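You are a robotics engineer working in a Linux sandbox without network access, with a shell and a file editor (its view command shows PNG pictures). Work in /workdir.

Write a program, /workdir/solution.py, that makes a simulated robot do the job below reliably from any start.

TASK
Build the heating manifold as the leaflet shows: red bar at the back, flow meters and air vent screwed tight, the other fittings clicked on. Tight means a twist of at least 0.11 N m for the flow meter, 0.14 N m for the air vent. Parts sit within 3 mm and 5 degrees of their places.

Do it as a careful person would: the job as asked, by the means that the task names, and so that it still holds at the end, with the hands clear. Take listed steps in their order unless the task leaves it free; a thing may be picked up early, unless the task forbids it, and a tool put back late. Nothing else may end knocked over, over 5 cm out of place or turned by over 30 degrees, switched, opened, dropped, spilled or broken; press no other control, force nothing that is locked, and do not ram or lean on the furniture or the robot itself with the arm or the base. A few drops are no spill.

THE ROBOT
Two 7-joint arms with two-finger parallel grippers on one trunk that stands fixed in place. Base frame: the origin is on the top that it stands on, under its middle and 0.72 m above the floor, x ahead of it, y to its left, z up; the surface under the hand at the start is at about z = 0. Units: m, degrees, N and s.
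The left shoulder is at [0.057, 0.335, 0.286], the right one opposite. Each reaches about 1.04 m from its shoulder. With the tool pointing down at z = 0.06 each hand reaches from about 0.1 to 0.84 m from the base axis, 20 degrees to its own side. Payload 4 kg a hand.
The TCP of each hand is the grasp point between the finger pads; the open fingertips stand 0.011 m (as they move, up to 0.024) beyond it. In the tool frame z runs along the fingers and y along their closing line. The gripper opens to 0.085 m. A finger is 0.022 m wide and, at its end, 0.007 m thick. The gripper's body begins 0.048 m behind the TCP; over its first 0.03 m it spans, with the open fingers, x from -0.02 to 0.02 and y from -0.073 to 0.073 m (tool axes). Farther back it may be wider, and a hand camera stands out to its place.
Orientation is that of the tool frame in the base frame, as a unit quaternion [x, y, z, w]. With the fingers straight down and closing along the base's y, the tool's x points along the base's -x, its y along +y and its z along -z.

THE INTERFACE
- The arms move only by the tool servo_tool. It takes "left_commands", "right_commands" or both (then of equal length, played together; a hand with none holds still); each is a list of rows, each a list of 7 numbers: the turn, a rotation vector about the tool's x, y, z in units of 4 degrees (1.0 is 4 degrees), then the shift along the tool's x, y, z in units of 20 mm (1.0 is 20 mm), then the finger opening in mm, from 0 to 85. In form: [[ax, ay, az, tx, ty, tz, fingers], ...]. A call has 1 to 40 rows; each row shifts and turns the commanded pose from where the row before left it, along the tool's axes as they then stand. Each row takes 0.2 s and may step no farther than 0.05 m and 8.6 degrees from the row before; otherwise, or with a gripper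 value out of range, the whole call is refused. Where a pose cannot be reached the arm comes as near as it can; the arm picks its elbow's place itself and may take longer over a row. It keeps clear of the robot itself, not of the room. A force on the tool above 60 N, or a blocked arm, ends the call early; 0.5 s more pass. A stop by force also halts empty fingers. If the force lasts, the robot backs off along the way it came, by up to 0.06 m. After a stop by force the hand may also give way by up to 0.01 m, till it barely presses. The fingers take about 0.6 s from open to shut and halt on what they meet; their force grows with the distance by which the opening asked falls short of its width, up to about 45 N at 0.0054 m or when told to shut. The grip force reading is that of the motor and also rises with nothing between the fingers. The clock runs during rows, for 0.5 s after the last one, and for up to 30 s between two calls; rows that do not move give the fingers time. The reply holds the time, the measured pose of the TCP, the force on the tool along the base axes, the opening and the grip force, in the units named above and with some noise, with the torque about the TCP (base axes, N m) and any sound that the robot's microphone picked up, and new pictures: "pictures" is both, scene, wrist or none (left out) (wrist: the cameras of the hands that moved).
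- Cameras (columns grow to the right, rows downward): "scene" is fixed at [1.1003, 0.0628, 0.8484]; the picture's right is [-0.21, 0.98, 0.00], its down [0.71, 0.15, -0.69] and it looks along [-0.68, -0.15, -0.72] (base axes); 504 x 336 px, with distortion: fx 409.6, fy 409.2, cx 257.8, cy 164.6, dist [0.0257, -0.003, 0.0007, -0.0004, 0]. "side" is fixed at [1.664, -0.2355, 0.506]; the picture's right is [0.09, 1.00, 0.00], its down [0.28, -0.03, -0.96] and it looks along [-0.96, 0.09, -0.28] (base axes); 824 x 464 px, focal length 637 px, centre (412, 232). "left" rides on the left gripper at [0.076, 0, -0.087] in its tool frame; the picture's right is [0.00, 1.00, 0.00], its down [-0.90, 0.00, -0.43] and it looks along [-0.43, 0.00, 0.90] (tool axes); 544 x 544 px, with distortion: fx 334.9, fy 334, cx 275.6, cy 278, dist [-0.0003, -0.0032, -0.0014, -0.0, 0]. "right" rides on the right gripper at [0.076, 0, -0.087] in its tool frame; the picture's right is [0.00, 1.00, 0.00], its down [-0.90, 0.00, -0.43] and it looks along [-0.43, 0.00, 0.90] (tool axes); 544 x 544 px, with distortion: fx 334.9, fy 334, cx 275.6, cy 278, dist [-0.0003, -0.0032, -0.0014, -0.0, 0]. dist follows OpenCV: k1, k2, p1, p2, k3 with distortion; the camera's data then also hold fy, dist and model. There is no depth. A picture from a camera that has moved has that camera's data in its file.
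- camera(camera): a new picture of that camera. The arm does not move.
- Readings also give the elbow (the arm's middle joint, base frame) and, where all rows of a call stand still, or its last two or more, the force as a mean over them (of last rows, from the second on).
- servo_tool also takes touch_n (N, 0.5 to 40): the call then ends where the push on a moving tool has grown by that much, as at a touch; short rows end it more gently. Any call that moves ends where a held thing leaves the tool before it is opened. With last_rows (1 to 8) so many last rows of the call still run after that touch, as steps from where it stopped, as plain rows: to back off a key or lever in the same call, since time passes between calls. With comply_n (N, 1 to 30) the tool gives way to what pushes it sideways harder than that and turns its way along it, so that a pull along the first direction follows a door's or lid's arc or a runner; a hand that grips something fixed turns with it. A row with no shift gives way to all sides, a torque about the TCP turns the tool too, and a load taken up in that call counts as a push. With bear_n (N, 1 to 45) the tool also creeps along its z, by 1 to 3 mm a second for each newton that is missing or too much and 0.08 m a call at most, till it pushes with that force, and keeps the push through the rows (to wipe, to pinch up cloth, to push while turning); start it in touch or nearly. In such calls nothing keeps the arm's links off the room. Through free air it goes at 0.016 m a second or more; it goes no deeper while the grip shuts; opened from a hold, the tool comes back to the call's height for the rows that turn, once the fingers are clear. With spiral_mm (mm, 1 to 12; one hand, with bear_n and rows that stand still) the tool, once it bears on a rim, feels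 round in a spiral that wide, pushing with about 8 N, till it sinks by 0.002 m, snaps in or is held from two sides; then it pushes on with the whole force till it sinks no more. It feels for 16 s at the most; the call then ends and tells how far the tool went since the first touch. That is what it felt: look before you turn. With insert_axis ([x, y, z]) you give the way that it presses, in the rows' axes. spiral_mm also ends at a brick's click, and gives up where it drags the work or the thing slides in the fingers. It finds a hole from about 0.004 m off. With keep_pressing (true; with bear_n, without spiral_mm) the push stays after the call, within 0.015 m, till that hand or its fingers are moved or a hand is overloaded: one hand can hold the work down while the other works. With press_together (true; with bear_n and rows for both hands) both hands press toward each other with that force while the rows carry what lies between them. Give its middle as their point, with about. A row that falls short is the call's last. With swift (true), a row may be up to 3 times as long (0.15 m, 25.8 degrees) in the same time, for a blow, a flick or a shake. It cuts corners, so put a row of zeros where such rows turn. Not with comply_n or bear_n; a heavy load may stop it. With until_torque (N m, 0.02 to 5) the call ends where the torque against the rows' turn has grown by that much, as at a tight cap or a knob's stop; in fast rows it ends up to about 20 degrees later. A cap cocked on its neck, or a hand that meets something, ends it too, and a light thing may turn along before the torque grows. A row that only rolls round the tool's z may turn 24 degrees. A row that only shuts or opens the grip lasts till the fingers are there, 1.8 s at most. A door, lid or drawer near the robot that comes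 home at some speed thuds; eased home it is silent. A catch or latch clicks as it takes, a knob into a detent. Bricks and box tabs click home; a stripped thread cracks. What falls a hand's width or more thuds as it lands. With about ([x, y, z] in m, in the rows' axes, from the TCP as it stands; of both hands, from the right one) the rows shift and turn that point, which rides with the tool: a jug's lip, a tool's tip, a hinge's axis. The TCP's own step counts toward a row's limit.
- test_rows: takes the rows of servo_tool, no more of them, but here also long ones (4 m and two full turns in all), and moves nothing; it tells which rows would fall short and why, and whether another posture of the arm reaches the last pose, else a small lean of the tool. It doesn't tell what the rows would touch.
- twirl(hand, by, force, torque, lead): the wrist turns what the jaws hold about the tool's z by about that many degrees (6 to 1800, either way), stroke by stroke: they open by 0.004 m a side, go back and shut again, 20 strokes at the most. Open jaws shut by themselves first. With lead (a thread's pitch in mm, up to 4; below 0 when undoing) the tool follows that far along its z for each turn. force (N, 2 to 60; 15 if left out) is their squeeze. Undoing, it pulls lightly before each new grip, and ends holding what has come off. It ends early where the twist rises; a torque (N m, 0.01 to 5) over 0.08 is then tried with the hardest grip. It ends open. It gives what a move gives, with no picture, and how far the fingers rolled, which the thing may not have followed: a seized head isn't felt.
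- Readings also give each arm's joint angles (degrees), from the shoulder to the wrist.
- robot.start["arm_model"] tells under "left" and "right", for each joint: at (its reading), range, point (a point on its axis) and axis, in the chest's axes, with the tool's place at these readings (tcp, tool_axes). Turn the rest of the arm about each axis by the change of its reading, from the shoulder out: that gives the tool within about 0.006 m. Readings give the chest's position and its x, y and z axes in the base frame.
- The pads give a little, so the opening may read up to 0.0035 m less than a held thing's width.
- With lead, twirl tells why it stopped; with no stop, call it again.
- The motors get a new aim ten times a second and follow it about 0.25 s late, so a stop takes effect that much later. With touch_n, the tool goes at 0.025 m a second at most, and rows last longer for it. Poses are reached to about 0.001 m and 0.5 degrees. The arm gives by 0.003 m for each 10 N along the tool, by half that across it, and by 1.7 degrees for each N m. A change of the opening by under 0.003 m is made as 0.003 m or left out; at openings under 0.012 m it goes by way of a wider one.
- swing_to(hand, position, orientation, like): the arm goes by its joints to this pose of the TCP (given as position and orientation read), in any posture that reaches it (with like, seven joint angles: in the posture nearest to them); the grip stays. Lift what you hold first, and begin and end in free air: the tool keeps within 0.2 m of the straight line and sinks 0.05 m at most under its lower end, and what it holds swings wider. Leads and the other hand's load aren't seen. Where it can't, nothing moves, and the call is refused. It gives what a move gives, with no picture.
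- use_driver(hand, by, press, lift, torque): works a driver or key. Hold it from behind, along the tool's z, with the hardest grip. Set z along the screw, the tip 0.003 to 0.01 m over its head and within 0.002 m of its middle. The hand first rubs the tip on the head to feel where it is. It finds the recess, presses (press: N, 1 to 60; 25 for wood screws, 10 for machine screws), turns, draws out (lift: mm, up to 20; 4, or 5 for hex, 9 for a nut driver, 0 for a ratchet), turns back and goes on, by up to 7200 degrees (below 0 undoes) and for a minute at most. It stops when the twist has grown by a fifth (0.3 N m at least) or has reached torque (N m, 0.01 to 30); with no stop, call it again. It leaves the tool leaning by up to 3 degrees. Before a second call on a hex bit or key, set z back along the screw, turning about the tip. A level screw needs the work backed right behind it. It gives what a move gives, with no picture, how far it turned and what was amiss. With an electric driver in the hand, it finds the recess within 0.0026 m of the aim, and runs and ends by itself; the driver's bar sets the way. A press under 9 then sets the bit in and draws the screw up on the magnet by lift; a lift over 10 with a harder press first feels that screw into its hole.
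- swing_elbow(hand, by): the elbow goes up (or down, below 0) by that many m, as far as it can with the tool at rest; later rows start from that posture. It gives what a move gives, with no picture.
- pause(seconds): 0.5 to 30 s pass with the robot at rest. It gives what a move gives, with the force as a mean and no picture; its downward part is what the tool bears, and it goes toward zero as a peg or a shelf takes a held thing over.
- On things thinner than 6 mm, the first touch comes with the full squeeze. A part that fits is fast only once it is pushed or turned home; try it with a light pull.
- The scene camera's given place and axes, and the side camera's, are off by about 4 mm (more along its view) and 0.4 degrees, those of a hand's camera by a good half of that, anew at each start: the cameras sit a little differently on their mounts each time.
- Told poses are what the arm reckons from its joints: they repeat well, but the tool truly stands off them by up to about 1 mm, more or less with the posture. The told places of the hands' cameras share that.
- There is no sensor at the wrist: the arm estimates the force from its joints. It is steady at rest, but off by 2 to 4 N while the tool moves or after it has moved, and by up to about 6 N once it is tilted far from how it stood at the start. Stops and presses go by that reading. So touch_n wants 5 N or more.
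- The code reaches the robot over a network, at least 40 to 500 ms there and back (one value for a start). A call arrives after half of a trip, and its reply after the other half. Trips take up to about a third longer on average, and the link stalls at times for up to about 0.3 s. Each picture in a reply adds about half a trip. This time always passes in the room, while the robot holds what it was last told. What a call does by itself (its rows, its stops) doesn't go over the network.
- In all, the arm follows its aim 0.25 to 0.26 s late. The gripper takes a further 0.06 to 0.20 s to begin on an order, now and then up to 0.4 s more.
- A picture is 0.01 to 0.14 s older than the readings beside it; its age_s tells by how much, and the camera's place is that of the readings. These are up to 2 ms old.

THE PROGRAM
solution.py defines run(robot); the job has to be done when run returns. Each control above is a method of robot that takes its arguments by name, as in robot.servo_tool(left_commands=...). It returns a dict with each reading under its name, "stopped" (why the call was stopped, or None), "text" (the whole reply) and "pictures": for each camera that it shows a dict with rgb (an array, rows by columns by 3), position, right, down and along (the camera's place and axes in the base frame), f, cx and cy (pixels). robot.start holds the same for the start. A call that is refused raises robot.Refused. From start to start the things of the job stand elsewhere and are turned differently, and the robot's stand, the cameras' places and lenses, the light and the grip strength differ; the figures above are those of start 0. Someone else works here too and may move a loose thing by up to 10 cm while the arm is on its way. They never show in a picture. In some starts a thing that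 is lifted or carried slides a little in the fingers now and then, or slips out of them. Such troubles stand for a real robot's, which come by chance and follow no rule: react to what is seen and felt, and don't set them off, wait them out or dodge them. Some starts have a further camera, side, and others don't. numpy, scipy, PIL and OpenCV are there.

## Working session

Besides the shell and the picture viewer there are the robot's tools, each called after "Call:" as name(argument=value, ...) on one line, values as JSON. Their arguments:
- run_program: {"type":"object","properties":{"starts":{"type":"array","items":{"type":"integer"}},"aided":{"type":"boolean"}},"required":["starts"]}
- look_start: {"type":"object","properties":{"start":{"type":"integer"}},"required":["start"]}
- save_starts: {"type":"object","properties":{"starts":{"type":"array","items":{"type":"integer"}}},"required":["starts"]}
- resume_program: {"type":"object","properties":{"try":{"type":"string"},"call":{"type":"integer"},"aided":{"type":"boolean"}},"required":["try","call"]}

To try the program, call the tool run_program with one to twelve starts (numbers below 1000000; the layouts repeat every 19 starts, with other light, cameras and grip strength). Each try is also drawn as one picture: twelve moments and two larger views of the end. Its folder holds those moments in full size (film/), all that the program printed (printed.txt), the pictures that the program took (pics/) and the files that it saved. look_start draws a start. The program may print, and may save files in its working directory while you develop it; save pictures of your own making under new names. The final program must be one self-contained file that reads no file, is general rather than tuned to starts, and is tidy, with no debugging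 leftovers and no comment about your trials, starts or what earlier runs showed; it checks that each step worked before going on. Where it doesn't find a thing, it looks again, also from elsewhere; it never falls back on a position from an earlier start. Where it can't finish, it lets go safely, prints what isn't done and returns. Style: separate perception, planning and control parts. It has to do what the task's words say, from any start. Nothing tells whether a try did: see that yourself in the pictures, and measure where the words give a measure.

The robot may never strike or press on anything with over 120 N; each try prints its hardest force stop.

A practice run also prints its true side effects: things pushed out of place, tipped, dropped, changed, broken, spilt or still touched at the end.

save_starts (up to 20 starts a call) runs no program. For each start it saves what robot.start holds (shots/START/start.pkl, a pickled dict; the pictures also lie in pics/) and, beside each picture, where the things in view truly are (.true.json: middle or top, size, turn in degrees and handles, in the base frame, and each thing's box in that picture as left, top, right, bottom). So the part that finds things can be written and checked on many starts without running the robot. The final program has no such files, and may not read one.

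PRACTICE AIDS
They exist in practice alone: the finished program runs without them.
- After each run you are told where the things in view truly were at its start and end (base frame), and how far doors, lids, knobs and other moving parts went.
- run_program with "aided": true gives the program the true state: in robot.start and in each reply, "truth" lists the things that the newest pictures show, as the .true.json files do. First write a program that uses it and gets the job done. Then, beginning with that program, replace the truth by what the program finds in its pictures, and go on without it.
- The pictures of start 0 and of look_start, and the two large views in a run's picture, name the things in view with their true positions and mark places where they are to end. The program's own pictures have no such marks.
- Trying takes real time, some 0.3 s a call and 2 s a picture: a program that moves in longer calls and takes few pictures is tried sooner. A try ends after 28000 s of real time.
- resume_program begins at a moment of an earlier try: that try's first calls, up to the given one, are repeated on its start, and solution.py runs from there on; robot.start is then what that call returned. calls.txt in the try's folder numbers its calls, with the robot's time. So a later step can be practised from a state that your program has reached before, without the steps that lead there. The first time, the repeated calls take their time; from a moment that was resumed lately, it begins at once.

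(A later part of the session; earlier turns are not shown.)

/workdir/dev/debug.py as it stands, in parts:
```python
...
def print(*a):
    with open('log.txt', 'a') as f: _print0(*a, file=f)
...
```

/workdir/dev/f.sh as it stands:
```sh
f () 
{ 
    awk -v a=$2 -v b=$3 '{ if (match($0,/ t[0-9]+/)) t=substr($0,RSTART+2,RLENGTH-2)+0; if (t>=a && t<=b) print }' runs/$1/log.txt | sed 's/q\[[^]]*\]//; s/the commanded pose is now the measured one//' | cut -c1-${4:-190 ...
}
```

Call:
run_program(starts=[19,20,21,23,25,27,33,37,54,22,24,35], aided=true)

```text
start 19: the program ran to its end; ended at 5224 s after 1548 calls; force stops 0; side effects: loop manifold gauge0 on the floor; picture: runs/027_start19/film.png
truly, at the start (base frame, m): flow bar middle [0.447, 0.009, 0.056], turned 135.0 degrees; return bar middle [0.498, 0.06, 0.056], turned 135.0 degrees; bar clamp middle [0.608, -0.17, 0.031], turned 135.0 degrees; bar clamp middle [0.642, -0.204, 0.031], turned 135.0 degrees; bar clamp middle [0.676, -0.238, 0.031], turned 135.0 degrees; bar clamp middle [0.71, -0.272, 0.031], turned 135.0 degrees; flow meter middle [0.152, 0.067, 0.052], turned 135.0 degrees; valve actuator middle [0.494, -0.277, 0.044], turned 135.0 degrees; flow meter middle [0.108, 0.111, 0.052], turned 135.0 degrees; valve actuator middle [0.547, -0.33, 0.044], turned 135.0 degrees; flow meter middle [0.064, 0.155, 0.052], turned 135.0 degrees; valve actuator middle [0.547, -0.224, 0.044], turned 135.0 degrees; flow meter middle [0.2, 0.115, 0.052], turned 135.0 degrees; valve actuator middle [0.6, -0.277, 0.044], turned 135.0 degrees; dial thermometer middle [0.265, 0.187, 0.033], turned 135.0 degrees; red valve handle middle [0.675, -0.124, 0.028], turned 135.0 degrees
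truly, at the end (base frame, m): flow bar middle [0.328, -0.111, 0.066], turned 135.0 degrees; return bar middle [0.387, -0.054, 0.072], turned 137.0 degrees; bar clamp middle [0.447, -0.037, 0.031], turned -111.0 degrees; bar clamp middle [0.226, -0.009, 0.076], turned 135.0 degrees; bar clamp middle [0.383, -0.166, 0.076], turned -45.0 degrees; bar clamp middle [0.588, -0.149, 0.027], turned -143.0 degrees; flow meter middle [0.323, -0.106, 0.113], turned 137.0 degrees; valve actuator middle [0.31, 0.018, 0.12], turned 137.0 degrees; flow meter middle [0.296, -0.032, 0.037], turned -135.0 degrees; valve actuator middle [0.347, -0.016, 0.116], turned 137.0 degrees; flow meter middle [0.252, -0.035, 0.113], turned 138.0 degrees; valve actuator middle [0.383, -0.05, 0.113], turned 138.0 degrees; flow meter middle [0.358, -0.141, 0.113], turned 137.0 degrees; valve actuator middle [0.364, -0.082, 0.044], turned 45.0 degrees; dial thermometer middle [-0.238, 1.902, -0.707], turned -108.0 degrees; red valve handle middle [0.441, -0.223, 0.1], turned 135.0 degrees
GIVEUP bar clamp at (111, -42) mm on the plate t1213
GIVEUP bar clamp at (-111, -42) mm on the plate t1558
GIVEUP flow meter at (25, 0) mm on the flow bar t2158
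GIVEUP air vent at (145, 0) mm on the flow bar t2998
GIVEUP valve actuator at (-75, 0) mm on the return bar t3262
GIVEUP dial thermometer at (-150, 0) mm on the return bar t4264
GIVEUP blue valve handle at (-192, 0) mm on the return bar t5201
END t5224 real 8442 cpu 1544 open 0

start 20: the program ran to its end; ended at 2438 s after 786 calls; force stops 0; side effects: none; picture: runs/027_start20/film.png
truly, at the start (base frame, m): flow bar middle [0.483, -0.026, 0.056], turned 135.0 degrees; return bar middle [0.534, 0.025, 0.056], turned 135.0 degrees; bar clamp middle [0.643, -0.205, 0.031], turned 135.0 degrees; bar clamp middle [0.677, -0.239, 0.031], turned 135.0 degrees; bar clamp middle [0.711, -0.273, 0.031], turned 135.0 degrees; bar clamp middle [0.745, -0.307, 0.031], turned 135.0 degrees; flow meter middle [0.187, 0.032, 0.052], turned 135.0 degrees; valve actuator middle [0.529, -0.313, 0.044], turned 135.0 degrees; flow meter middle [0.144, 0.076, 0.052], turned 135.0 degrees; valve actuator middle [0.582, -0.366, 0.044], turned 135.0 degrees; flow meter middle [0.1, 0.119, 0.052], turned 135.0 degrees; valve actuator middle [0.582, -0.26, 0.044], turned 135.0 degrees; flow meter middle [0.235, 0.08, 0.052], turned 135.0 degrees; valve actuator middle [0.635, -0.313, 0.044], turned 135.0 degrees; dial thermometer middle [0.301, 0.152, 0.033], turned 135.0 degrees; red valve handle middle [0.711, -0.159, 0.028], turned 135.0 degrees
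truly, at the end (base frame, m): flow bar middle [0.363, -0.146, 0.066], turned 135.0 degrees; return bar middle [0.424, -0.087, 0.066], turned 135.0 degrees; bar clamp middle [0.262, -0.044, 0.076], turned -45.0 degrees; bar clamp middle [0.559, -0.082, 0.027], turned 44.0 degrees; bar clamp middle [0.483, -0.091, 0.031], turned -135.0 degrees; bar clamp middle [0.419, -0.201, 0.076], turned -45.0 degrees; flow meter middle [0.358, -0.14, 0.113], turned 137.0 degrees; valve actuator middle [0.347, -0.011, 0.106], turned 135.0 degrees; flow meter middle [0.322, -0.105, 0.113], turned 136.0 degrees; valve actuator middle [0.383, -0.046, 0.106], turned 135.0 degrees; flow meter middle [0.287, -0.07, 0.113], turned 132.0 degrees; valve actuator middle [0.418, -0.082, 0.106], turned 130.0 degrees; flow meter middle [0.393, -0.176, 0.113], turned 137.0 degrees; valve actuator middle [0.454, -0.117, 0.106], turned 135.0 degrees; dial thermometer middle [0.507, -0.17, 0.094], turned 135.0 degrees; red valve handle middle [0.476, -0.257, 0.1], turned 136.0 degrees
GIVEUP bar clamp at (111, -42) mm on the plate t1142
GIVEUP bar clamp at (-111, -42) mm on the plate t1340
END t2438 real 5514 cpu 745 open 0

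start 21: the program ran to its end; ended at 2551 s after 783 calls; force stops 0; side effects: none; picture: runs/027_start21/film.png
truly, at the start (base frame, m): flow bar middle [0.518, 0.009, 0.056], turned 135.0 degrees; return bar middle [0.569, 0.06, 0.056], turned 135.0 degrees; bar clamp middle [0.679, -0.17, 0.031], turned 135.0 degrees; bar clamp middle [0.713, -0.204, 0.031], turned 135.0 degrees; bar clamp middle [0.747, -0.238, 0.031], turned 135.0 degrees; bar clamp middle [0.781, -0.272, 0.031], turned 135.0 degrees; flow meter middle [0.223, 0.067, 0.052], turned 135.0 degrees; valve actuator middle [0.564, -0.277, 0.044], turned 135.0 degrees; flow meter middle [0.179, 0.111, 0.052], turned 135.0 degrees; valve actuator middle [0.617, -0.33, 0.044], turned 135.0 degrees; flow meter middle [0.135, 0.155, 0.052], turned 135.0 degrees; valve actuator middle [0.617, -0.224, 0.044], turned 135.0 degrees; flow meter middle [0.271, 0.115, 0.052], turned 135.0 degrees; valve actuator middle [0.67, -0.277, 0.044], turned 135.0 degrees; dial thermometer middle [0.336, 0.187, 0.033], turned 135.0 degrees; red valve handle middle [0.746, -0.124, 0.028], turned 135.0 degrees
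truly, at the end (base frame, m): flow bar middle [0.399, -0.111, 0.066], turned 135.0 degrees; return bar middle [0.459, -0.051, 0.066], turned 135.0 degrees; bar clamp middle [0.357, 0.05, 0.076], turned 135.0 degrees; bar clamp middle [0.298, -0.009, 0.076], turned 135.0 degrees; bar clamp middle [0.514, -0.106, 0.076], turned -45.0 degrees; bar clamp middle [0.455, -0.166, 0.076], turned 135.0 degrees; flow meter middle [0.323, -0.035, 0.113], turned 21.0 degrees; valve actuator middle [0.383, 0.024, 0.106], turned 135.0 degrees; flow meter middle [0.394, -0.105, 0.113], turned 137.0 degrees; valve actuator middle [0.419, -0.011, 0.106], turned 142.0 degrees; flow meter middle [0.156, 0.142, 0.044], turned -103.0 degrees; valve actuator middle [0.454, -0.046, 0.106], turned 152.0 degrees; flow meter middle [0.43, -0.14, 0.113], turned 136.0 degrees; valve actuator middle [0.49, -0.081, 0.106], turned 136.0 degrees; dial thermometer middle [0.543, -0.134, 0.094], turned 135.0 degrees; red valve handle middle [0.512, -0.222, 0.1], turned 135.0 degrees
GIVEUP flow meter at (25, 0) mm on the flow bar t1364
END t2551 real 5060 cpu 588 open 0

start 23: the program ran to its end; ended at 1828 s after 607 calls; force stops 0; side effects: none; picture: runs/027_start23/film.png
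truly, at the start (base frame, m): flow bar middle [0.573, 0.14, 0.056], turned 90.0 degrees; return bar middle [0.645, 0.14, 0.056], turned 90.0 degrees; bar clamp middle [0.56, -0.1, 0.031], turned 90.0 degrees; bar clamp middle [0.56, -0.148, 0.031], turned 90.0 degrees; bar clamp middle [0.56, -0.196, 0.031], turned 90.0 degrees; bar clamp middle [0.56, -0.244, 0.031], turned 90.0 degrees; flow meter middle [0.405, 0.39, 0.052], turned 90.0 degrees; valve actuator middle [0.403, -0.095, 0.044], turned 90.0 degrees; flow meter middle [0.405, 0.452, 0.052], turned 90.0 degrees; valve actuator middle [0.403, -0.17, 0.044], turned 90.0 degrees; flow meter middle [0.405, 0.514, 0.052], turned 90.0 degrees; valve actuator middle [0.478, -0.095, 0.044], turned 90.0 degrees; flow meter middle [0.473, 0.39, 0.052], turned 90.0 degrees; valve actuator middle [0.478, -0.17, 0.044], turned 90.0 degrees; dial thermometer middle [0.57, 0.395, 0.033], turned 90.0 degrees; red valve handle middle [0.64, -0.115, 0.028], turned 90.0 degrees
truly, at the end (base frame, m): flow bar middle [0.404, 0.141, 0.066], turned 90.0 degrees; return bar middle [0.488, 0.141, 0.066], turned 90.0 degrees; bar clamp middle [0.488, 0.284, 0.076], turned -90.0 degrees; bar clamp middle [0.404, 0.284, 0.076], turned -90.0 degrees; bar clamp middle [0.488, 0.062, 0.076], turned 90.0 degrees; bar clamp middle [0.404, 0.062, 0.076], turned -90.0 degrees; flow meter middle [0.404, 0.148, 0.113], turned 92.0 degrees; valve actuator middle [0.488, 0.249, 0.106], turned 90.0 degrees; flow meter middle [0.404, 0.198, 0.113], turned 92.0 degrees; valve actuator middle [0.488, 0.199, 0.106], turned 91.0 degrees; flow meter middle [0.404, 0.248, 0.113], turned 94.0 degrees; valve actuator middle [0.488, 0.149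, 0.106], turned 91.0 degrees; flow meter middle [0.404, 0.098, 0.113], turned 93.0 degrees; valve actuator middle [0.488, 0.099, 0.106], turned 91.0 degrees; dial thermometer middle [0.404, 0.023, 0.094], turned 90.0 degrees; red valve handle middle [0.404, -0.018, 0.1], turned 90.0 degrees
END t1828 real 2711 cpu 108 open 0

start 25: the program ran to its end; ended at 3526 s after 992 calls; force stops 0; side effects: none; picture: runs/027_start25/film.png
truly, at the start (base frame, m): flow bar middle [0.573, 0.14, 0.056], turned 90.0 degrees; return bar middle [0.645, 0.14, 0.056], turned 90.0 degrees; bar clamp middle [0.56, -0.1, 0.031], turned 90.0 degrees; bar clamp middle [0.56, -0.148, 0.031], turned 90.0 degrees; bar clamp middle [0.56, -0.196, 0.031], turned 90.0 degrees; bar clamp middle [0.56, -0.244, 0.031], turned 90.0 degrees; flow meter middle [0.405, 0.39, 0.052], turned 90.0 degrees; valve actuator middle [0.403, -0.095, 0.044], turned 90.0 degrees; flow meter middle [0.405, 0.452, 0.052], turned 90.0 degrees; valve actuator middle [0.403, -0.17, 0.044], turned 90.0 degrees; flow meter middle [0.405, 0.514, 0.052], turned 90.0 degrees; valve actuator middle [0.478, -0.095, 0.044], turned 90.0 degrees; flow meter middle [0.473, 0.39, 0.052], turned 90.0 degrees; valve actuator middle [0.478, -0.17, 0.044], turned 90.0 degrees; dial thermometer middle [0.57, 0.395, 0.033], turned 90.0 degrees; red valve handle middle [0.64, -0.115, 0.028], turned 90.0 degrees
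truly, at the end (base frame, m): flow bar middle [0.404, 0.14, 0.066], turned 90.0 degrees; return bar middle [0.488, 0.139, 0.066], turned 90.0 degrees; bar clamp middle [0.488, 0.283, 0.076], turned -90.0 degrees; bar clamp middle [0.404, 0.283, 0.076], turned 90.0 degrees; bar clamp middle [0.559, -0.2, 0.027], turned -5.0 degrees; bar clamp middle [0.404, 0.061, 0.076], turned 91.0 degrees; flow meter middle [0.404, 0.147, 0.113], turned 155.0 degrees; valve actuator middle [0.488, 0.246, 0.106], turned 92.0 degrees; flow meter middle [0.404, 0.197, 0.113], turned 92.0 degrees; valve actuator middle [0.488, 0.196, 0.106], turned 95.0 degrees; flow meter middle [0.404, 0.247, 0.113], turned 92.0 degrees; valve actuator middle [0.439, -0.115, 0.044], turned -150.0 degrees; flow meter middle [0.404, 0.097, 0.113], turned 94.0 degrees; valve actuator middle [0.489, 0.096, 0.106], turned 91.0 degrees; dial thermometer middle [0.489, 0.021, 0.095], turned 91.0 degrees; red valve handle middle [0.404, -0.019, 0.1], turned 90.0 degrees
GIVEUP bar clamp at (-111, -42) mm on the plate t831
GIVEUP air vent at (145, 0) mm on the flow bar t1776
GIVEUP valve actuator at (-25, 0) mm on the return bar t2978
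END t3525 real 7160 cpu 1335 open 0

start 27: the program ran to its end; ended at 2128 s after 712 calls; force stops 0; side effects: none; picture: runs/027_start27/film.png
truly, at the start (base frame, m): flow bar middle [0.573, 0.14, 0.056], turned 90.0 degrees; return bar middle [0.645, 0.14, 0.056], turned 90.0 degrees; bar clamp middle [0.56, -0.1, 0.031], turned 90.0 degrees; bar clamp middle [0.56, -0.148, 0.031], turned 90.0 degrees; bar clamp middle [0.56, -0.196, 0.031], turned 90.0 degrees; bar clamp middle [0.56, -0.244, 0.031], turned 90.0 degrees; flow meter middle [0.405, 0.39, 0.052], turned 90.0 degrees; valve actuator middle [0.403, -0.095, 0.044], turned 90.0 degrees; flow meter middle [0.405, 0.452, 0.052], turned 90.0 degrees; valve actuator middle [0.403, -0.17, 0.044], turned 90.0 degrees; flow meter middle [0.405, 0.514, 0.052], turned 90.0 degrees; valve actuator middle [0.478, -0.095, 0.044], turned 90.0 degrees; flow meter middle [0.473, 0.39, 0.052], turned 90.0 degrees; valve actuator middle [0.478, -0.17, 0.044], turned 90.0 degrees; dial thermometer middle [0.57, 0.395, 0.033], turned 90.0 degrees; red valve handle middle [0.64, -0.115, 0.028], turned 90.0 degrees
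truly, at the end (base frame, m): flow bar middle [0.404, 0.14, 0.066], turned 90.0 degrees; return bar middle [0.488, 0.141, 0.066], turned 90.0 degrees; bar clamp middle [0.488, 0.285, 0.076], turned 90.0 degrees; bar clamp middle [0.404, 0.285, 0.076], turned 90.0 degrees; bar clamp middle [0.488, 0.063, 0.076], turned -91.0 degrees; bar clamp middle [0.404, 0.063, 0.076], turned -91.0 degrees; flow meter middle [0.404, 0.098, 0.113], turned 92.0 degrees; valve actuator middle [0.488, 0.248, 0.106], turned 91.0 degrees; flow meter middle [0.434, 0.482, 0.045], turned 145.0 degrees; valve actuator middle [0.488, 0.198, 0.106], turned 91.0 degrees; flow meter middle [0.404, 0.198, 0.113], turned 92.0 degrees; valve actuator middle [0.488, 0.148, 0.106], turned 96.0 degrees; flow meter middle [0.449, 0.304, 0.056], turned 91.0 degrees; valve actuator middle [0.488, 0.098, 0.106], turned 94.0 degrees; dial thermometer middle [0.489, 0.023, 0.094], turned 90.0 degrees; red valve handle middle [0.405, -0.018, 0.1], turned 89.0 degrees
GIVEUP flow meter at (-25, 0) mm on the flow bar t1117
GIVEUP flow meter at (75, 0) mm on the flow bar t1288
END t2128 real 3972 cpu 392 open 0

start 33: the program ran to its end; ended at 2759 s after 810 calls; force stops 0; side effects: none; picture: runs/027_start33/film.png
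truly, at the start (base frame, m): flow bar middle [0.573, 0.14, 0.056], turned 90.0 degrees; return bar middle [0.645, 0.14, 0.056], turned 90.0 degrees; bar clamp middle [0.56, -0.1, 0.031], turned 90.0 degrees; bar clamp middle [0.56, -0.148, 0.031], turned 90.0 degrees; bar clamp middle [0.56, -0.196, 0.031], turned 90.0 degrees; bar clamp middle [0.56, -0.244, 0.031], turned 90.0 degrees; flow meter middle [0.405, 0.39, 0.052], turned 90.0 degrees; valve actuator middle [0.403, -0.095, 0.044], turned 90.0 degrees; flow meter middle [0.405, 0.452, 0.052], turned 90.0 degrees; valve actuator middle [0.403, -0.17, 0.044], turned 90.0 degrees; flow meter middle [0.405, 0.514, 0.052], turned 90.0 degrees; valve actuator middle [0.478, -0.095, 0.044], turned 90.0 degrees; flow meter middle [0.473, 0.39, 0.052], turned 90.0 degrees; valve actuator middle [0.478, -0.17, 0.044], turned 90.0 degrees; dial thermometer middle [0.57, 0.395, 0.033], turned 90.0 degrees; red valve handle middle [0.64, -0.115, 0.028], turned 90.0 degrees
truly, at the end (base frame, m): flow bar middle [0.404, 0.142, 0.066], turned 90.0 degrees; return bar middle [0.488, 0.14, 0.066], turned 90.0 degrees; bar clamp middle [0.488, 0.284, 0.076], turned 90.0 degrees; bar clamp middle [0.404, 0.284, 0.076], turned -90.0 degrees; bar clamp middle [0.488, 0.062, 0.076], turned -89.0 degrees; bar clamp middle [0.404, 0.062, 0.076], turned 90.0 degrees; flow meter middle [0.404, 0.149, 0.113], turned 80.0 degrees; valve actuator middle [0.488, 0.248, 0.106], turned 90.0 degrees; flow meter middle [0.33, 0.211, 0.013], turned -19.0 degrees; valve actuator middle [0.424, -0.206, 0.038], turned 30.0 degrees; flow meter middle [0.403, 0.249, 0.113], turned 91.0 degrees; valve actuator middle [0.449, -0.126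, 0.038], turned 135.0 degrees; flow meter middle [0.435, 0.356, 0.031], turned -102.0 degrees; valve actuator middle [0.488, 0.098, 0.106], turned 91.0 degrees; dial thermometer middle [0.489, 0.023, 0.094], turned 1.0 degrees; red valve handle middle [0.404, -0.017, 0.1], turned 89.0 degrees
GIVEUP flow meter at (-75, 0) mm on the flow bar t870
GIVEUP flow meter at (25, 0) mm on the flow bar t1293
GIVEUP valve actuator at (-25, 0) mm on the return bar t1864
GIVEUP valve actuator at (25, 0) mm on the return bar t2174
END t2759 real 5621 cpu 906 open 0

start 37: the program ran to its end; ended at 3287 s after 1010 calls; force stops 0; side effects: none; picture: runs/027_start37/film.png
truly, at the start (base frame, m): flow bar middle [0.573, 0.14, 0.056], turned 90.0 degrees; return bar middle [0.645, 0.14, 0.056], turned 90.0 degrees; bar clamp middle [0.56, -0.1, 0.031], turned 90.0 degrees; bar clamp middle [0.56, -0.148, 0.031], turned 90.0 degrees; bar clamp middle [0.56, -0.196, 0.031], turned 90.0 degrees; bar clamp middle [0.56, -0.244, 0.031], turned 90.0 degrees; flow meter middle [0.405, 0.39, 0.052], turned 90.0 degrees; valve actuator middle [0.403, -0.095, 0.044], turned 90.0 degrees; flow meter middle [0.405, 0.452, 0.052], turned 90.0 degrees; valve actuator middle [0.403, -0.17, 0.044], turned 90.0 degrees; flow meter middle [0.405, 0.514, 0.052], turned 90.0 degrees; valve actuator middle [0.478, -0.095, 0.044], turned 90.0 degrees; flow meter middle [0.473, 0.39, 0.052], turned 90.0 degrees; valve actuator middle [0.478, -0.17, 0.044], turned 90.0 degrees; dial thermometer middle [0.57, 0.395, 0.033], turned 90.0 degrees; red valve handle middle [0.64, -0.115, 0.028], turned 90.0 degrees
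truly, at the end (base frame, m): flow bar middle [0.404, 0.141, 0.066], turned 90.0 degrees; return bar middle [0.488, 0.14, 0.066], turned 90.0 degrees; bar clamp middle [0.487, 0.284, 0.076], turned 90.0 degrees; bar clamp middle [0.403, 0.284, 0.076], turned 90.0 degrees; bar clamp middle [0.488, 0.062, 0.076], turned -90.0 degrees; bar clamp middle [0.404, 0.062, 0.076], turned 90.0 degrees; flow meter middle [0.404, 0.148, 0.113], turned 88.0 degrees; valve actuator middle [0.487, 0.248, 0.106], turned 92.0 degrees; flow meter middle [0.403, 0.198, 0.113], turned 92.0 degrees; valve actuator middle [0.454, -0.091, 0.038], turned 72.0 degrees; flow meter middle [0.403, 0.248, 0.113], turned 92.0 degrees; valve actuator middle [0.488, 0.148, 0.106], turned 90.0 degrees; flow meter middle [0.454, 0.361, 0.036], turned -126.0 degrees; valve actuator middle [0.441, 0.03, 0.05], turned -1.0 degrees; dial thermometer middle [0.488, 0.023, 0.094], turned -169.0 degrees; red valve handle middle [0.405, -0.018, 0.1], turned 90.0 degrees
GIVEUP flow meter at (-75, 0) mm on the flow bar t1587
GIVEUP valve actuator at (-75, 0) mm on the return bar t2391
GIVEUP valve actuator at (25, 0) mm on the return bar t2699
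END t3287 real 7033 cpu 1340 open 0

start 54: the program ran to its end; ended at 2499 s after 807 calls; force stops 0; side effects: none; picture: runs/027_start54/film.png
truly, at the start (base frame, m): flow bar middle [0.523, 0.09, 0.056], turned 90.0 degrees; return bar middle [0.595, 0.09, 0.056], turned 90.0 degrees; bar clamp middle [0.51, -0.15, 0.031], turned 90.0 degrees; bar clamp middle [0.51, -0.198, 0.031], turned 90.0 degrees; bar clamp middle [0.51, -0.246, 0.031], turned 90.0 degrees; bar clamp middle [0.51, -0.294, 0.031], turned 90.0 degrees; flow meter middle [0.355, 0.34, 0.052], turned 90.0 degrees; valve actuator middle [0.353, -0.145, 0.044], turned 90.0 degrees; flow meter middle [0.355, 0.402, 0.052], turned 90.0 degrees; valve actuator middle [0.353, -0.22, 0.044], turned 90.0 degrees; flow meter middle [0.355, 0.464, 0.052], turned 90.0 degrees; valve actuator middle [0.428, -0.145, 0.044], turned 90.0 degrees; flow meter middle [0.423, 0.34, 0.052], turned 90.0 degrees; valve actuator middle [0.428, -0.22, 0.044], turned 90.0 degrees; dial thermometer middle [0.52, 0.345, 0.033], turned 90.0 degrees; red valve handle middle [0.59, -0.165, 0.028], turned 90.0 degrees
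truly, at the end (base frame, m): flow bar middle [0.354, 0.091, 0.066], turned 90.0 degrees; return bar middle [0.438, 0.09, 0.066], turned 90.0 degrees; bar clamp middle [0.438, 0.234, 0.076], turned 90.0 degrees; bar clamp middle [0.354, 0.234, 0.076], turned 90.0 degrees; bar clamp middle [0.438, 0.012, 0.076], turned -90.0 degrees; bar clamp middle [0.354, 0.012, 0.076], turned 90.0 degrees; flow meter middle [0.354, 0.099, 0.113], turned 94.0 degrees; valve actuator middle [0.438, 0.147, 0.106], turned -2.0 degrees; flow meter middle [0.282, 0.402, 0.017], turned 88.0 degrees; valve actuator middle [0.438, 0.097, 0.106], turned 90.0 degrees; flow meter middle [0.354, 0.199, 0.113], turned 94.0 degrees; valve actuator middle [0.438, 0.197, 0.106], turned -135.0 degrees; flow meter middle [0.385, 0.117, 0.037], turned -51.0 degrees; valve actuator middle [0.438, 0.047, 0.106], turned 90.0 degrees; dial thermometer middle [0.439, -0.028, 0.094], turned 90.0 degrees; red valve handle middle [0.354, -0.067, 0.1], turned 90.0 degrees
GIVEUP flow meter at (-75, 0) mm on the flow bar t950
GIVEUP flow meter at (25, 0) mm on the flow bar t1364
END t2498 real 5101 cpu 673 open 0

start 22: the program ran to its end; ended at 3012 s after 950 calls; force stops 0; side effects: none; picture: runs/027_start22/film.png
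truly, at the start (base frame, m): flow bar middle [0.518, 0.01, 0.056], turned 135.0 degrees; return bar middle [0.569, 0.06, 0.056], turned 135.0 degrees; bar clamp middle [0.679, -0.17, 0.031], turned 135.0 degrees; bar clamp middle [0.713, -0.204, 0.031], turned 135.0 degrees; bar clamp middle [0.747, -0.238, 0.031], turned 135.0 degrees; bar clamp middle [0.781, -0.272, 0.031], turned 135.0 degrees; flow meter middle [0.223, 0.067, 0.052], turned 135.0 degrees; valve actuator middle [0.564, -0.277, 0.044], turned 135.0 degrees; flow meter middle [0.179, 0.111, 0.052], turned 135.0 degrees; valve actuator middle [0.617, -0.33, 0.044], turned 135.0 degrees; flow meter middle [0.135, 0.155, 0.052], turned 135.0 degrees; valve actuator middle [0.617, -0.224, 0.044], turned 135.0 degrees; flow meter middle [0.271, 0.115, 0.052], turned 135.0 degrees; valve actuator middle [0.67, -0.277, 0.044], turned 135.0 degrees; dial thermometer middle [0.336, 0.187, 0.033], turned 135.0 degrees; red valve handle middle [0.746, -0.124, 0.028], turned 135.0 degrees
truly, at the end (base frame, m): flow bar middle [0.398, -0.11, 0.066], turned 135.0 degrees; return bar middle [0.457, -0.05, 0.066], turned 135.0 degrees; bar clamp middle [0.355, 0.052, 0.076], turned -45.0 degrees; bar clamp middle [0.296, -0.008, 0.076], turned 135.0 degrees; bar clamp middle [0.739, -0.173, 0.031], turned 135.0 degrees; bar clamp middle [0.453, -0.165, 0.076], turned -45.0 degrees; flow meter middle [0.239, 0.109, 0.045], turned 163.0 degrees; valve actuator middle [0.381, 0.026, 0.106], turned 135.0 degrees; flow meter middle [0.357, -0.07, 0.113], turned 173.0 degrees; valve actuator middle [0.416, -0.009, 0.106], turned 135.0 degrees; flow meter middle [0.165, 0.193, 0.045], turned 150.0 degrees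; valve actuator middle [0.357, -0.017, 0.052], turned 32.0 degrees; flow meter middle [0.194, -0.056, 0.013], turned 18.0 degrees; valve actuator middle [0.487, -0.08, 0.106], turned 135.0 degrees; dial thermometer middle [0.541, -0.132, 0.094], turned 36.0 degrees; red valve handle middle [0.51, -0.222, 0.1], turned 135.0 degrees
GIVEUP bar clamp at (-111, -42) mm on the plate t489
GIVEUP flow meter at (-75, 0) mm on the flow bar t960
GIVEUP flow meter at (-25, 0) mm on the flow bar t1203
GIVEUP flow meter at (75, 0) mm on the flow bar t1695
GIVEUP air vent at (145, 0) mm on the flow bar t1950
GIVEUP valve actuator at (-25, 0) mm on the return bar t2296
GIVEUP dial thermometer at (-150, 0) mm on the flow bar t2784
END t3012 real 6657 cpu 1213 open 0

start 24: the program ran to its end; ended at 3373 s after 1003 calls; force stops 0; side effects: none; picture: runs/027_start24/film.png
truly, at the start (base frame, m): flow bar middle [0.518, 0.009, 0.056], turned 135.0 degrees; return bar middle [0.569, 0.06, 0.056], turned 135.0 degrees; bar clamp middle [0.679, -0.17, 0.031], turned 135.0 degrees; bar clamp middle [0.713, -0.204, 0.031], turned 135.0 degrees; bar clamp middle [0.747, -0.238, 0.031], turned 135.0 degrees; bar clamp middle [0.781, -0.272, 0.031], turned 135.0 degrees; flow meter middle [0.223, 0.067, 0.052], turned 135.0 degrees; valve actuator middle [0.564, -0.277, 0.044], turned 135.0 degrees; flow meter middle [0.179, 0.111, 0.052], turned 135.0 degrees; valve actuator middle [0.617, -0.33, 0.044], turned 135.0 degrees; flow meter middle [0.135, 0.155, 0.052], turned 135.0 degrees; valve actuator middle [0.617, -0.224, 0.044], turned 135.0 degrees; flow meter middle [0.271, 0.115, 0.052], turned 135.0 degrees; valve actuator middle [0.67, -0.277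, 0.044], turned 135.0 degrees; dial thermometer middle [0.336, 0.187, 0.033], turned 135.0 degrees; red valve handle middle [0.746, -0.124, 0.028], turned 135.0 degrees
truly, at the end (base frame, m): flow bar middle [0.399, -0.111, 0.066], turned 135.0 degrees; return bar middle [0.457, -0.051, 0.066], turned 135.0 degrees; bar clamp middle [0.679, -0.221, 0.031], turned 136.0 degrees; bar clamp middle [0.342, -0.012, 0.048], turned 29.0 degrees; bar clamp middle [0.297, -0.009, 0.076], turned 134.0 degrees; bar clamp middle [0.356, 0.05, 0.076], turned -45.0 degrees; flow meter middle [0.373, -0.195, 0.013], turned -25.0 degrees; valve actuator middle [0.381, 0.025, 0.106], turned 135.0 degrees; flow meter middle [0.358, -0.071, 0.113], turned 136.0 degrees; valve actuator middle [0.578, -0.224, 0.038], turned 94.0 degrees; flow meter middle [0.323, -0.035, 0.113], turned 126.0 degrees; valve actuator middle [0.452, -0.045, 0.106], turned 135.0 degrees; flow meter middle [0.429, -0.141, 0.113], turned 137.0 degrees; valve actuator middle [0.487, -0.081, 0.106], turned 135.0 degrees; dial thermometer middle [0.54, -0.133, 0.094], turned 135.0 degrees; red valve handle middle [0.511, -0.223, 0.1], turned 135.0 degrees
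GIVEUP bar clamp at (-111, 42) mm on the plate t760
GIVEUP bar clamp at (-111, -42) mm on the plate t1806
GIVEUP flow meter at (-25, 0) mm on the flow bar t2242
GIVEUP valve actuator at (25, 0) mm on the return bar t3060
END t3373 real 8943 cpu 2854 open 0

start 35: the program ran to its end; ended at 4354 s after 1359 calls; force stops 0; side effects: none; picture: runs/027_start35/film.png
truly, at the start (base frame, m): flow bar middle [0.523, 0.09, 0.056], turned 90.0 degrees; return bar middle [0.595, 0.09, 0.056], turned 90.0 degrees; bar clamp middle [0.51, -0.15, 0.031], turned 90.0 degrees; bar clamp middle [0.51, -0.198, 0.031], turned 90.0 degrees; bar clamp middle [0.51, -0.246, 0.031], turned 90.0 degrees; bar clamp middle [0.51, -0.294, 0.031], turned 90.0 degrees; flow meter middle [0.355, 0.34, 0.052], turned 90.0 degrees; valve actuator middle [0.353, -0.145, 0.044], turned 90.0 degrees; flow meter middle [0.355, 0.402, 0.052], turned 90.0 degrees; valve actuator middle [0.353, -0.22, 0.044], turned 90.0 degrees; flow meter middle [0.355, 0.464, 0.052], turned 90.0 degrees; valve actuator middle [0.428, -0.145, 0.044], turned 90.0 degrees; flow meter middle [0.423, 0.34, 0.052], turned 90.0 degrees; valve actuator middle [0.428, -0.22, 0.044], turned 90.0 degrees; dial thermometer middle [0.52, 0.345, 0.033], turned 90.0 degrees; red valve handle middle [0.59, -0.165, 0.028], turned 90.0 degrees
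truly, at the end (base frame, m): flow bar middle [0.353, 0.09, 0.066], turned 90.0 degrees; return bar middle [0.438, 0.09, 0.066], turned 90.0 degrees; bar clamp middle [0.353, 0.233, 0.076], turned 90.0 degrees; bar clamp middle [0.405, 0.07, 0.048], turned 78.0 degrees; bar clamp middle [0.437, 0.234, 0.076], turned 90.0 degrees; bar clamp middle [0.354, 0.011, 0.076], turned -90.0 degrees; flow meter middle [0.356, 0.294, 0.05], turned 93.0 degrees; valve actuator middle [0.437, 0.148, 0.106], turned 90.0 degrees; flow meter middle [0.353, 0.098, 0.113], turned 93.0 degrees; valve actuator middle [0.437, 0.198, 0.106], turned -179.0 degrees; flow meter middle [0.353, 0.148, 0.113], turned 103.0 degrees; valve actuator middle [0.438, 0.098, 0.106], turned 90.0 degrees; flow meter middle [0.353, 0.048, 0.113], turned 92.0 degrees; valve actuator middle [0.438, 0.048, 0.106], turned 90.0 degrees; dial thermometer middle [0.353, -0.027, 0.094], turned 90.0 degrees; red valve handle middle [0.353, -0.068, 0.1], turned 90.0 degrees
GIVEUP bar clamp at (-111, -42) mm on the plate t1326
GIVEUP flow meter at (75, 0) mm on the flow bar t2052
GIVEUP dial thermometer at (-150, 0) mm on the return bar t3859
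GIVEUP blue valve handle at (-192, 0) mm on the return bar t4319
END t4354 real 8808 cpu 2108 open 0
```

```bash
cd /workdir && cat > dev/drops.py <<'E'
import sys,glob,re,collections
tot=collections.Counter()
for f in sorted(glob.glob(f'/workdir/runs/{sys.argv[1]}_*/log.txt')):
    L=open(f).read().splitlines(); name=f.split('/')[-2][4:]
    blocks=[]; cur=None
    for l in L:
        if l.startswith('=='):
            seat=re.sub(r' t[\d.]+ real.*','',l[3:])
            if cur is None or cur['seat']!=seat: cur=dict(seat=seat,t=l.split()[-3],ev=[],drop=False,ok=True); blocks.append(cur)
        elif cur is None: continue
        elif l.startswith('## DROP'): cur['drop']=True; cur['ev'].append('DROP'+l.split()[-2])
        elif l.startswith('## GIVEUP'): cur['ok']=False
        elif l.startswith('Trouble') and 'dev drop' not in l:
            m=l[9:].rstrip('.'); m=re.sub(r'the (flow meter|air vent|bar clamp|valve actuator|dial thermometer|\w+ valve handle|\w+ bar)','X',m)
            cur['ev'].append({'X cannot be reached':'unreach','X is nowhere to be seen':'unseen','X is not where it was':'notthere','X keeps falling over':'keepsfalling','the fingers missed X':'missed','the fingers met something beside X':'met'}.get(m,m[:60]))
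        elif l.startswith('  PLAN'): cur['ev'].append('P')
        elif l.startswith('Traceback'): cur['ev'].append('TRACEBACK')
    for b in blocks:
        if b['drop'] or not b['ok'] or len(b['ev'])>1:
            ev=[]; 
            for e in b['ev']:
                if ev and ev[-1][0]==e: ev[-1][1]+=1
                else: ev.append([e,1])
            print(name,b['t'],'OK  ' if b['ok'] else 'FAIL',b['seat'].split(' at')[0],'|',' '.join(e+(f'*{n}' if n>1 else '') for e,n in ev)[:150])
            if b['drop']: tot[b['seat'].split(' at')[0],b['ok']]+=1
print(sorted(tot.items()))
E
python dev/drops.py 027
```

```text
start19 t155.1 OK   flow bar | P DROP6 P
start19 t289.2 OK   return bar | P DROP8 P*2
start19 t474.7 OK   bar clamp | P DROP6 P
start19 t591.7 FAIL bar clamp | P DROP25 unreach*2 the right arm fell short of its aim unreach the right arm fell short of its aim*2 P met
start19 t1220.9 OK   bar clamp | P DROP17 P met P notthere P
start19 t1541.3 FAIL bar clamp | unreach*8
start19 t1825.9 FAIL flow meter | P DROP19 unreach*7
start19 t2320.6 FAIL air vent | P DROP16 unreach*2 the right arm fell short of its aim*5
start19 t2999.3 FAIL valve actuator | P DROP19 unreach*7
start19 t3492.9 FAIL dial thermometer | P DROP24 the right arm fell short of its aim*7
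start19 t4319.9 FAIL blue valve handle | P X did not click the right arm fell short of its aim*7
start20 t150.1 OK   flow bar | P DROP4 P
start20 t323.6 OK   bar clamp | P DROP17 P met P notthere P missed unreach*2 P
start20 t791.4 FAIL bar clamp | P DROP21 unreach*3 P notthere unreach*3
start20 t1173.5 OK   bar clamp | P DROP4 P
start20 t1321.3 FAIL bar clamp | unreach*8
start21 t159.1 OK   flow bar | P DROP3 P
start21 t341.8 OK   bar clamp | P DROP4 P
start21 t567.2 OK   bar clamp | P DROP14 P
start21 t691.8 OK   flow meter | P DROP4 P
start21 t886.9 OK   flow meter | P DROP13 P
start21 t1088.2 FAIL flow meter | P DROP11 unreach*7
start21 t1531.4 OK   air vent | P DROP8 P*2
start21 t1990.2 OK   valve actuator | P DROP16 P*2
start22 t429.2 FAIL bar clamp | P notthere unreach*7
start22 t490.4 FAIL flow meter | P DROP4 P notthere P met unreach the right arm fell short of its aim*4
start22 t961.3 FAIL flow meter | P notthere unreach*7
start22 t1230.2 OK   flow meter | P notthere P notthere P*2 DROP9 P
start22 t1583.9 FAIL flow meter | P notthere unreach the right arm fell short of its aim*6
start22 t1695.8 FAIL air vent | P notthere unreach*7
start22 t2032.3 FAIL valve actuator | P DROP22 unreach*7
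start22 t2428.8 FAIL dial thermometer | P notthere P met P met P met P met P met P met P met
start22 t2788.6 OK   dial thermometer | P DROP17 P
start23 t133.2 OK   flow bar | P DROP4 P
start23 t1407.3 OK   dial thermometer | P DROP8 P*2
start23 t1595.6 OK   dial thermometer | P DROP3 P
start24 t248.2 OK   bar clamp | P DROP32 unseen P notthere P notthere P
start24 t747.0 FAIL bar clamp | unreach*8
start24 t761.3 FAIL bar clamp | unseen*8
start24 t1837.0 OK   flow meter | P DROP9 P
start24 t2022.5 FAIL flow meter | P DROP21 unreach*7
start24 t2393.9 OK   flow meter | P DROP8 P
start24 t2749.1 OK   valve actuator | P DROP4 P
start24 t2844.6 FAIL valve actuator | P DROP14 unreach*7
start24 t3084.6 OK   valve actuator | P met P
start25 t155.9 OK   flow bar | P DROP3 P
start25 t526.5 FAIL bar clamp | P DROP8 unreach*7
start25 t1011.4 OK   flow meter | P DROP8 P
start25 t1486.7 FAIL air vent | P DROP11 unreach*7
start25 t1846.8 FAIL valve actuator | P DROP11 unreach P X did not click*2 unreach*2 P notthere unreach
start25 t3069.2 OK   valve actuator | P met P met P
start25 t3402.7 OK   blue valve handle | P DROP9 P
start27 t220.0 OK   return bar | P DROP3 P
start27 t370.3 OK   bar clamp | P DROP9 P
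start27 t636.3 OK   flow meter | P DROP12 P
start27 t848.0 FAIL flow meter | P DROP7 unreach*7
start27 t1277.8 FAIL flow meter | unreach*8
start27 t1289.1 OK   air vent | P DROP13 P
start27 t1495.4 OK   valve actuator | P DROP7 P
start27 t1682.0 OK   valve actuator | P DROP3 P
start33 t274.1 OK   bar clamp | P DROP8 P
start33 t584.0 FAIL flow meter | P DROP5 unreach*7
start33 t1027.9 FAIL flow meter | P DROP15 unreach*7
start33 t1629.8 FAIL valve actuator | P DROP8 unreach*7
start33 t1881.9 FAIL valve actuator | P DROP7 unreach*7
start33 t2269.5 OK   dial thermometer | P DROP7 P
start33 t2511.4 OK   dial thermometer | P DROP17 P
start35 t289.2 OK   bar clamp | P DROP23 P
start35 t665.0 FAIL bar clamp | P notthere unreach*4 P notthere P notthere unseen
start35 t1492.5 OK   flow meter | P DROP10 P
start35 t1816.8 FAIL flow meter | P notthere P X does not come free P DROP6 unreach*5
start35 t2284.6 OK   valve actuator | P DROP26 P*2
start35 t2467.7 OK   valve actuator | P the left arm was stopped: stopped in row 4 (left hand): the  P
start35 t2565.0 OK   dial thermometer | P DROP15 P*2
start35 t2782.6 FAIL dial thermometer | P X did not click unseen*7
start35 t3890.2 OK   red valve handle | P DROP9 P
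start35 t3995.4 FAIL blue valve handle | P X met something above its place*2 P X met something above its place*2 P X met something above its place*2 P X met something above its place*2
start37 t126.3 OK   flow bar | P DROP5 P
start37 t297.1 OK   bar clamp | P DROP7 P*2 notthere unreach*3 P*3
start37 t1109.7 OK   bar clamp | P DROP31 P*2
start37 t1323.9 FAIL flow meter | P DROP10 unreach*7
start37 t2142.1 FAIL valve actuator | P DROP17 unreach*7
start37 t2461.4 FAIL valve actuator | P DROP11 unreach*7
start37 t2718.4 OK   valve actuator | P met P met P met P DROP7 P
start37 t3002.3 OK   dial thermometer | P DROP14 P*2
start54 t461.2 OK   bar clamp | P DROP5 P*2
start54 t684.9 FAIL flow meter | P DROP17 unreach*7
start54 t1108.7 FAIL flow meter | P DROP7 unreach*7
start54 t1522.2 OK   air vent | P DROP3 P
start54 t1763.3 OK   valve actuator | P DROP23 P*2
start54 t1945.4 OK   valve actuator | P DROP17 P*2
start54 t2317.8 OK   red valve handle | P DROP12 P
[(('air vent', False), 2), (('air vent', True), 3), (('bar clamp', False), 3), (('bar clamp', True), 13), (('blue valve handle', True), 1), (('dial thermometer', False), 1), (('dial thermometer', True), 7), (('flow bar', True), 6), (('flow meter', False), 11), (('flow meter', True), 8), (('red valve handle', True), 2), (('return bar', True), 2), (('valve actuator', False), 8), (('valve actuator', True), 8)]
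```

```bash
cd /workdir && . dev/f.sh; f 027_start22 429 490 230 | grep -v "^    [lr] " | head -20; for s in 21 24 25 27 33 37 54; do echo "## $s"; grep -E "ASTRAY|BARE|CANNOT|GIVEUP|DROP" runs/027_start$s/log.txt | cut -c1-150 | awk '/GIVEUP/{print last; print bare; print "cannot " c " " lc; print; c=0} /ASTRAY/{last=$0} /BARE/{bare=$0} /CANNOT/{c++; lc=$0} /DROP/{c=0}' ; done
```

```text
  LOC plate+4 (-0.8,-3.4,18.4|0.1|-0.0,0.0) d[ 0.1 -0.1  0.4] s0.76
  LOC plate+2 (-1.1,-3.4,18.0|0.1|-0.0,0.0) d[-0.2 -0.  -0. ] s0.66
  LOC bar clamp+0 (-111.8,38.4,62.7|0.1|-0.0,0.0) d[ 0.3  0.  -0.3] s0.88 err[ 0.4 -0.2 -0.1] tilt 0/0
== bar clamp at (-111, -42) mm on the plate t429.2 real 556
  PLAN right part(-370.4,-118.9,18.0|179.8|0.0,0.0) tool(-370.4,-118.9,44.2|-0.2|0.0,0.0) aim(-112.0,-45.6,89.2|-179.9|-0.0,0.0) cost 28 0.0s
  LOC bar clamp+0 (-364.0,-116.7,18.0|179.8|0.0,0.0) d[6.4 2.1 0. ] s0.00 err[-42.4  41.    0.2] tilt 0/0
!! MISHAP the bar clamp is not where it was t438
Trouble: the bar clamp is not where it was.
== bar clamp at (-111, -42) mm on the plate t442.4 real 565
  DET bar clamp 0.6s (-321.4,-158.5,18.0|-0.2|0.0,-0.0)0.91
!! MISHAP the bar clamp cannot be reached t453
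Trouble: the bar clamp cannot be reached.
== bar clamp at (-111, -42) mm on the plate t484.2 real 773
!! MISHAP the bar clamp cannot be reached t484
Trouble: the bar clamp cannot be reached.
== bar clamp at (-111, -42) mm on the plate t485.2 real 774
!! MISHAP the bar clamp cannot be reached t485
Trouble: the bar clamp cannot be reached.
== bar clamp at (-111, -42) mm on the plate t486.2 real 775
!! MISHAP the bar clamp cannot be reached t486
## 21
  ASTRAY flow meter 25.5s (286.2,25.5,52.2|-172.9|-72.5,-6.9)0.84/228 t106 err[-0.2 -0.2 -0.6] tilt 106/105 (286.2,25.4,52.0|-172.9|-72.6,-6.8)0.83/22
  BARE [-194. -145.] [ -22. -149.] [ 230. -209.] [ 170. -205.] [ 158. -129.]
cannot 0 
## GIVEUP flow meter at (25, 0) mm on the flow bar t1364
## 24
  ASTRAY bar clamp 52.2s (-313.5,-77.1,18.0|-179.1|0.0,-0.0)0.80/511 t0 err[-0.8 -0.1  0.2] tilt 0/0 (-313.8,-77.0,17.6|1.1|0.0,0.0)0.83/406 t0 err[-1
  BARE [-194. -189.] [  14. -177.] [-418.   47.] [ 182. -205.] [-178. -129.] [ -30. -129.]
cannot 0 
## GIVEUP bar clamp at (-111, 42) mm on the plate t760
  ASTRAY bar clamp 178.9s
  BARE [-194. -189.] [  14. -177.] [-418.   47.] [ 182. -205.] [-178. -129.] [ -30. -129.]
cannot 0 
## GIVEUP bar clamp at (-111, -42) mm on the plate t1806
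  ASTRAY flow meter 20.1s (-84.4,153.1,19.3|99.2|-9.0,75.6)0.88/245 t101 err[-1.2  0.7  0.1] tilt 101/100
  BARE [-186. -149.] [  18. -193.] [  -2. -133.] [-242. -125.] [ -42. -185.]
cannot 0 
## GIVEUP flow meter at (-25, 0) mm on the flow bar t2242
  ASTRAY valve actuator 24.0s (-234.9,23.1,38.2|46.4|-43.6,-46.4)0.87/271 t89 err[-0.5  1.   0.5] tilt 89/90 (-141.8,47.7,100.6|-179.7|82.8,0.3)0.58/1
  BARE [-354.   -1.] [-406.   31.] [-394. -121.] [-406.  -45.] [-186. -149.] [-210. -205.]
cannot 0 
## GIVEUP valve actuator at (25, 0) mm on the return bar t3060
## 25
  ASTRAY bar clamp 50.0s (-388.4,-133.2,24.9|38.2|51.7,38.1)0.73/335 t87 err[ 0.6 -0.2 -1.4] tilt 87/90 (-388.8,-134.0,31.6|39.0|-44.2,-35.2)0.66/231 
  BARE [-202. -205.] [-226. -149.] [-290. -133.] [-422.  -41.] [-422.   35.] [-422. -165.]
cannot 0 
## GIVEUP bar clamp at (-111, -42) mm on the plate t831
  ASTRAY air vent 17.2s (173.8,-11.3,30.2|92.2|2.2,-86.4)0.61/139 t87
  BARE [  18. -181.] [ 182. -213.] [ 250. -213.] [330. -17.] [  42. -125.] [ 154. -157.]
cannot 0 
## GIVEUP air vent at (145, 0) mm on the flow bar t1776
  ASTRAY valve actuator 80.0s (-293.7,-5.4,69.6|177.5|-0.4,0.0)0.90/210 t180 err[0.3 0.4 0.1] tilt 180/180
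  BARE [-182. -181.] [-298. -133.] [-418.  -41.] [-230. -137.] [  -2. -209.] [  30. -157.]
cannot 0 
## GIVEUP valve actuator at (-25, 0) mm on the return bar t2978
## 27
  ASTRAY flow meter 26.7s (281.5,33.3,50.7|140.4|-49.2,38.8)0.83/226 t101 err[-0.8 -0.6 -0.3] tilt 101/100 (129.7,-1.2,27.9|54.7|0.0,0.0)0.79/222 t0 e
  BARE [-198. -157.] [ 230. -205.] [ -18. -137.] [ 170. -197.]
cannot 0 
## GIVEUP flow meter at (-25, 0) mm on the flow bar t1117
  ASTRAY flow meter 26.7s (281.5,33.3,50.7|140.4|-49.2,38.8)0.83/226 t101 err[-0.8 -0.6 -0.3] tilt 101/100 (129.7,-1.2,27.9|54.7|0.0,0.0)0.79/222 t0 e
  BARE [-198. -157.] [ 230. -205.] [ -18. -137.] [ 170. -197.]
cannot 0 
## GIVEUP flow meter at (75, 0) mm on the flow bar t1288
## 33
  ASTRAY flow meter 27.0s (168.4,-33.5,36.7|-89.9|0.1,-79.8)0.84/225 t100 err[0.6 0.2 0. ] tilt 100/100 (168.0,-33.4,37.3|-89.7|0.3,-79.3)0.84/224 t10
  BARE [ 162. -205.] [-218. -201.] [-266. -141.] [  22. -197.] [ 222. -213.] [-202. -141.]
cannot 0 
## GIVEUP flow meter at (-75, 0) mm on the flow bar t870
  ASTRAY flow meter 26.5s (-7.7,111.7,19.6|163.6|-70.5,16.1)0.86/226 t101 err[-0.1 -0.3  0.7] tilt 101/100 (166.6,-34.4,38.1|-91.8|-1.7,-77.4)0.85/146
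  BARE [  10. -149.] [ -46. -173.] [ 178. -209.] [-166. -137.] [  34. -205.] [ 146. -157.]
cannot 0 
## GIVEUP flow meter at (25, 0) mm on the flow bar t1293
  ASTRAY valve actuator 16.1s (-296.2,-33.9,37.6|-45.4|-44.6,45.4)0.81/215 t89 err[0.2 0.1 0. ] tilt 89/90
  BARE [-334. -125.] [-190. -181.] [-418. -101.] [-422.  -41.] [-238. -141.] [-430.   35.]
cannot 0 
## GIVEUP valve actuator at (-25, 0) mm on the return bar t1864
  ASTRAY valve actuator 25.2s (-296.0,-33.6,37.7|-44.6|-45.4,44.5)0.84/221 t88 err[0.2 0.  0.4] tilt 88/90 (-369.5,21.8,42.3|27.1|62.6,27.0)0.83/204 t
  BARE [-186. -169.] [-338. -125.] [-390.  -93.] [-250. -141.] [-430. -141.] [-230. -213.]
cannot 0 
## GIVEUP valve actuator at (25, 0) mm on the return bar t2174
## 37
  ASTRAY flow meter 28.0s (173.5,-39.6,27.8|-130.3|38.6,47.3)0.85/245 t75 err[ 0.8 -0.1  0.3] tilt 75/75 (173.7,-43.6,35.9|-129.8|38.9,49.0)0.56/157 t
  BARE [  34. -209.] [ 190. -209.] [-198. -201.] [ 266. -213.] [  42. -145.] [ -22. -145.]
cannot 0 
## GIVEUP flow meter at (-75, 0) mm on the flow bar t1587
  ASTRAY valve actuator 23.3s (-138.0,-1.9,75.8|14.4|0.6,0.2)0.79/190 t179 err[-0.  -1.4  0.3] tilt 179/180
  BARE [-174. -185.] [  38. -213.] [  26. -141.] [-242. -137.] [-314. -129.] [ -18. -189.]
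cannot 0 
## GIVEUP valve actuator at (-75, 0) mm on the return bar t2391
  ASTRAY valve actuator 18.6s (-253.7,9.7,37.6|77.1|-12.9,-77.1)0.87/285 t89 err[ 0.8 -0.4 -0.1] tilt 89/90 (-140.2,-1.7,28.8|2.0|0.0,0.0)0.67/229 t0 
  BARE [-170. -205.] [-330.  -65.] [-222. -145.] [-374. -117.] [-378.  -17.] [-286. -117.]
cannot 0 
## GIVEUP valve actuator at (25, 0) mm on the return bar t2699
## 54
  ASTRAY flow meter 27.0s (25.0,-5.9,45.3|-11.1|74.1,-10.9)0.90/250 t101 err[-0.1  0.4  1.9] tilt 101/100 (24.6,-5.6,44.8|-11.1|74.3,-10.9)0.89/249 t1
  BARE [  -6. -157.] [  34. -205.] [ 178. -213.] [-154. -145.] [  46. -125.] [ 162. -141.]
cannot 0 
## GIVEUP flow meter at (-75, 0) mm on the flow bar t950
  ASTRAY flow meter 26.8s (281.3,73.3,28.4|-87.5|2.4,-71.0)0.86/221 t109 err[-0.1  0.4  1. ] tilt 109/108 (-21.1,-5.7,20.4|-177.7|59.8,2.0)0.65/196 t6
  BARE [-206. -169.] [ -30. -145.] [-266. -153.] [ 158. -177.]
cannot 0 
## GIVEUP flow meter at (25, 0) mm on the flow bar t1364
```

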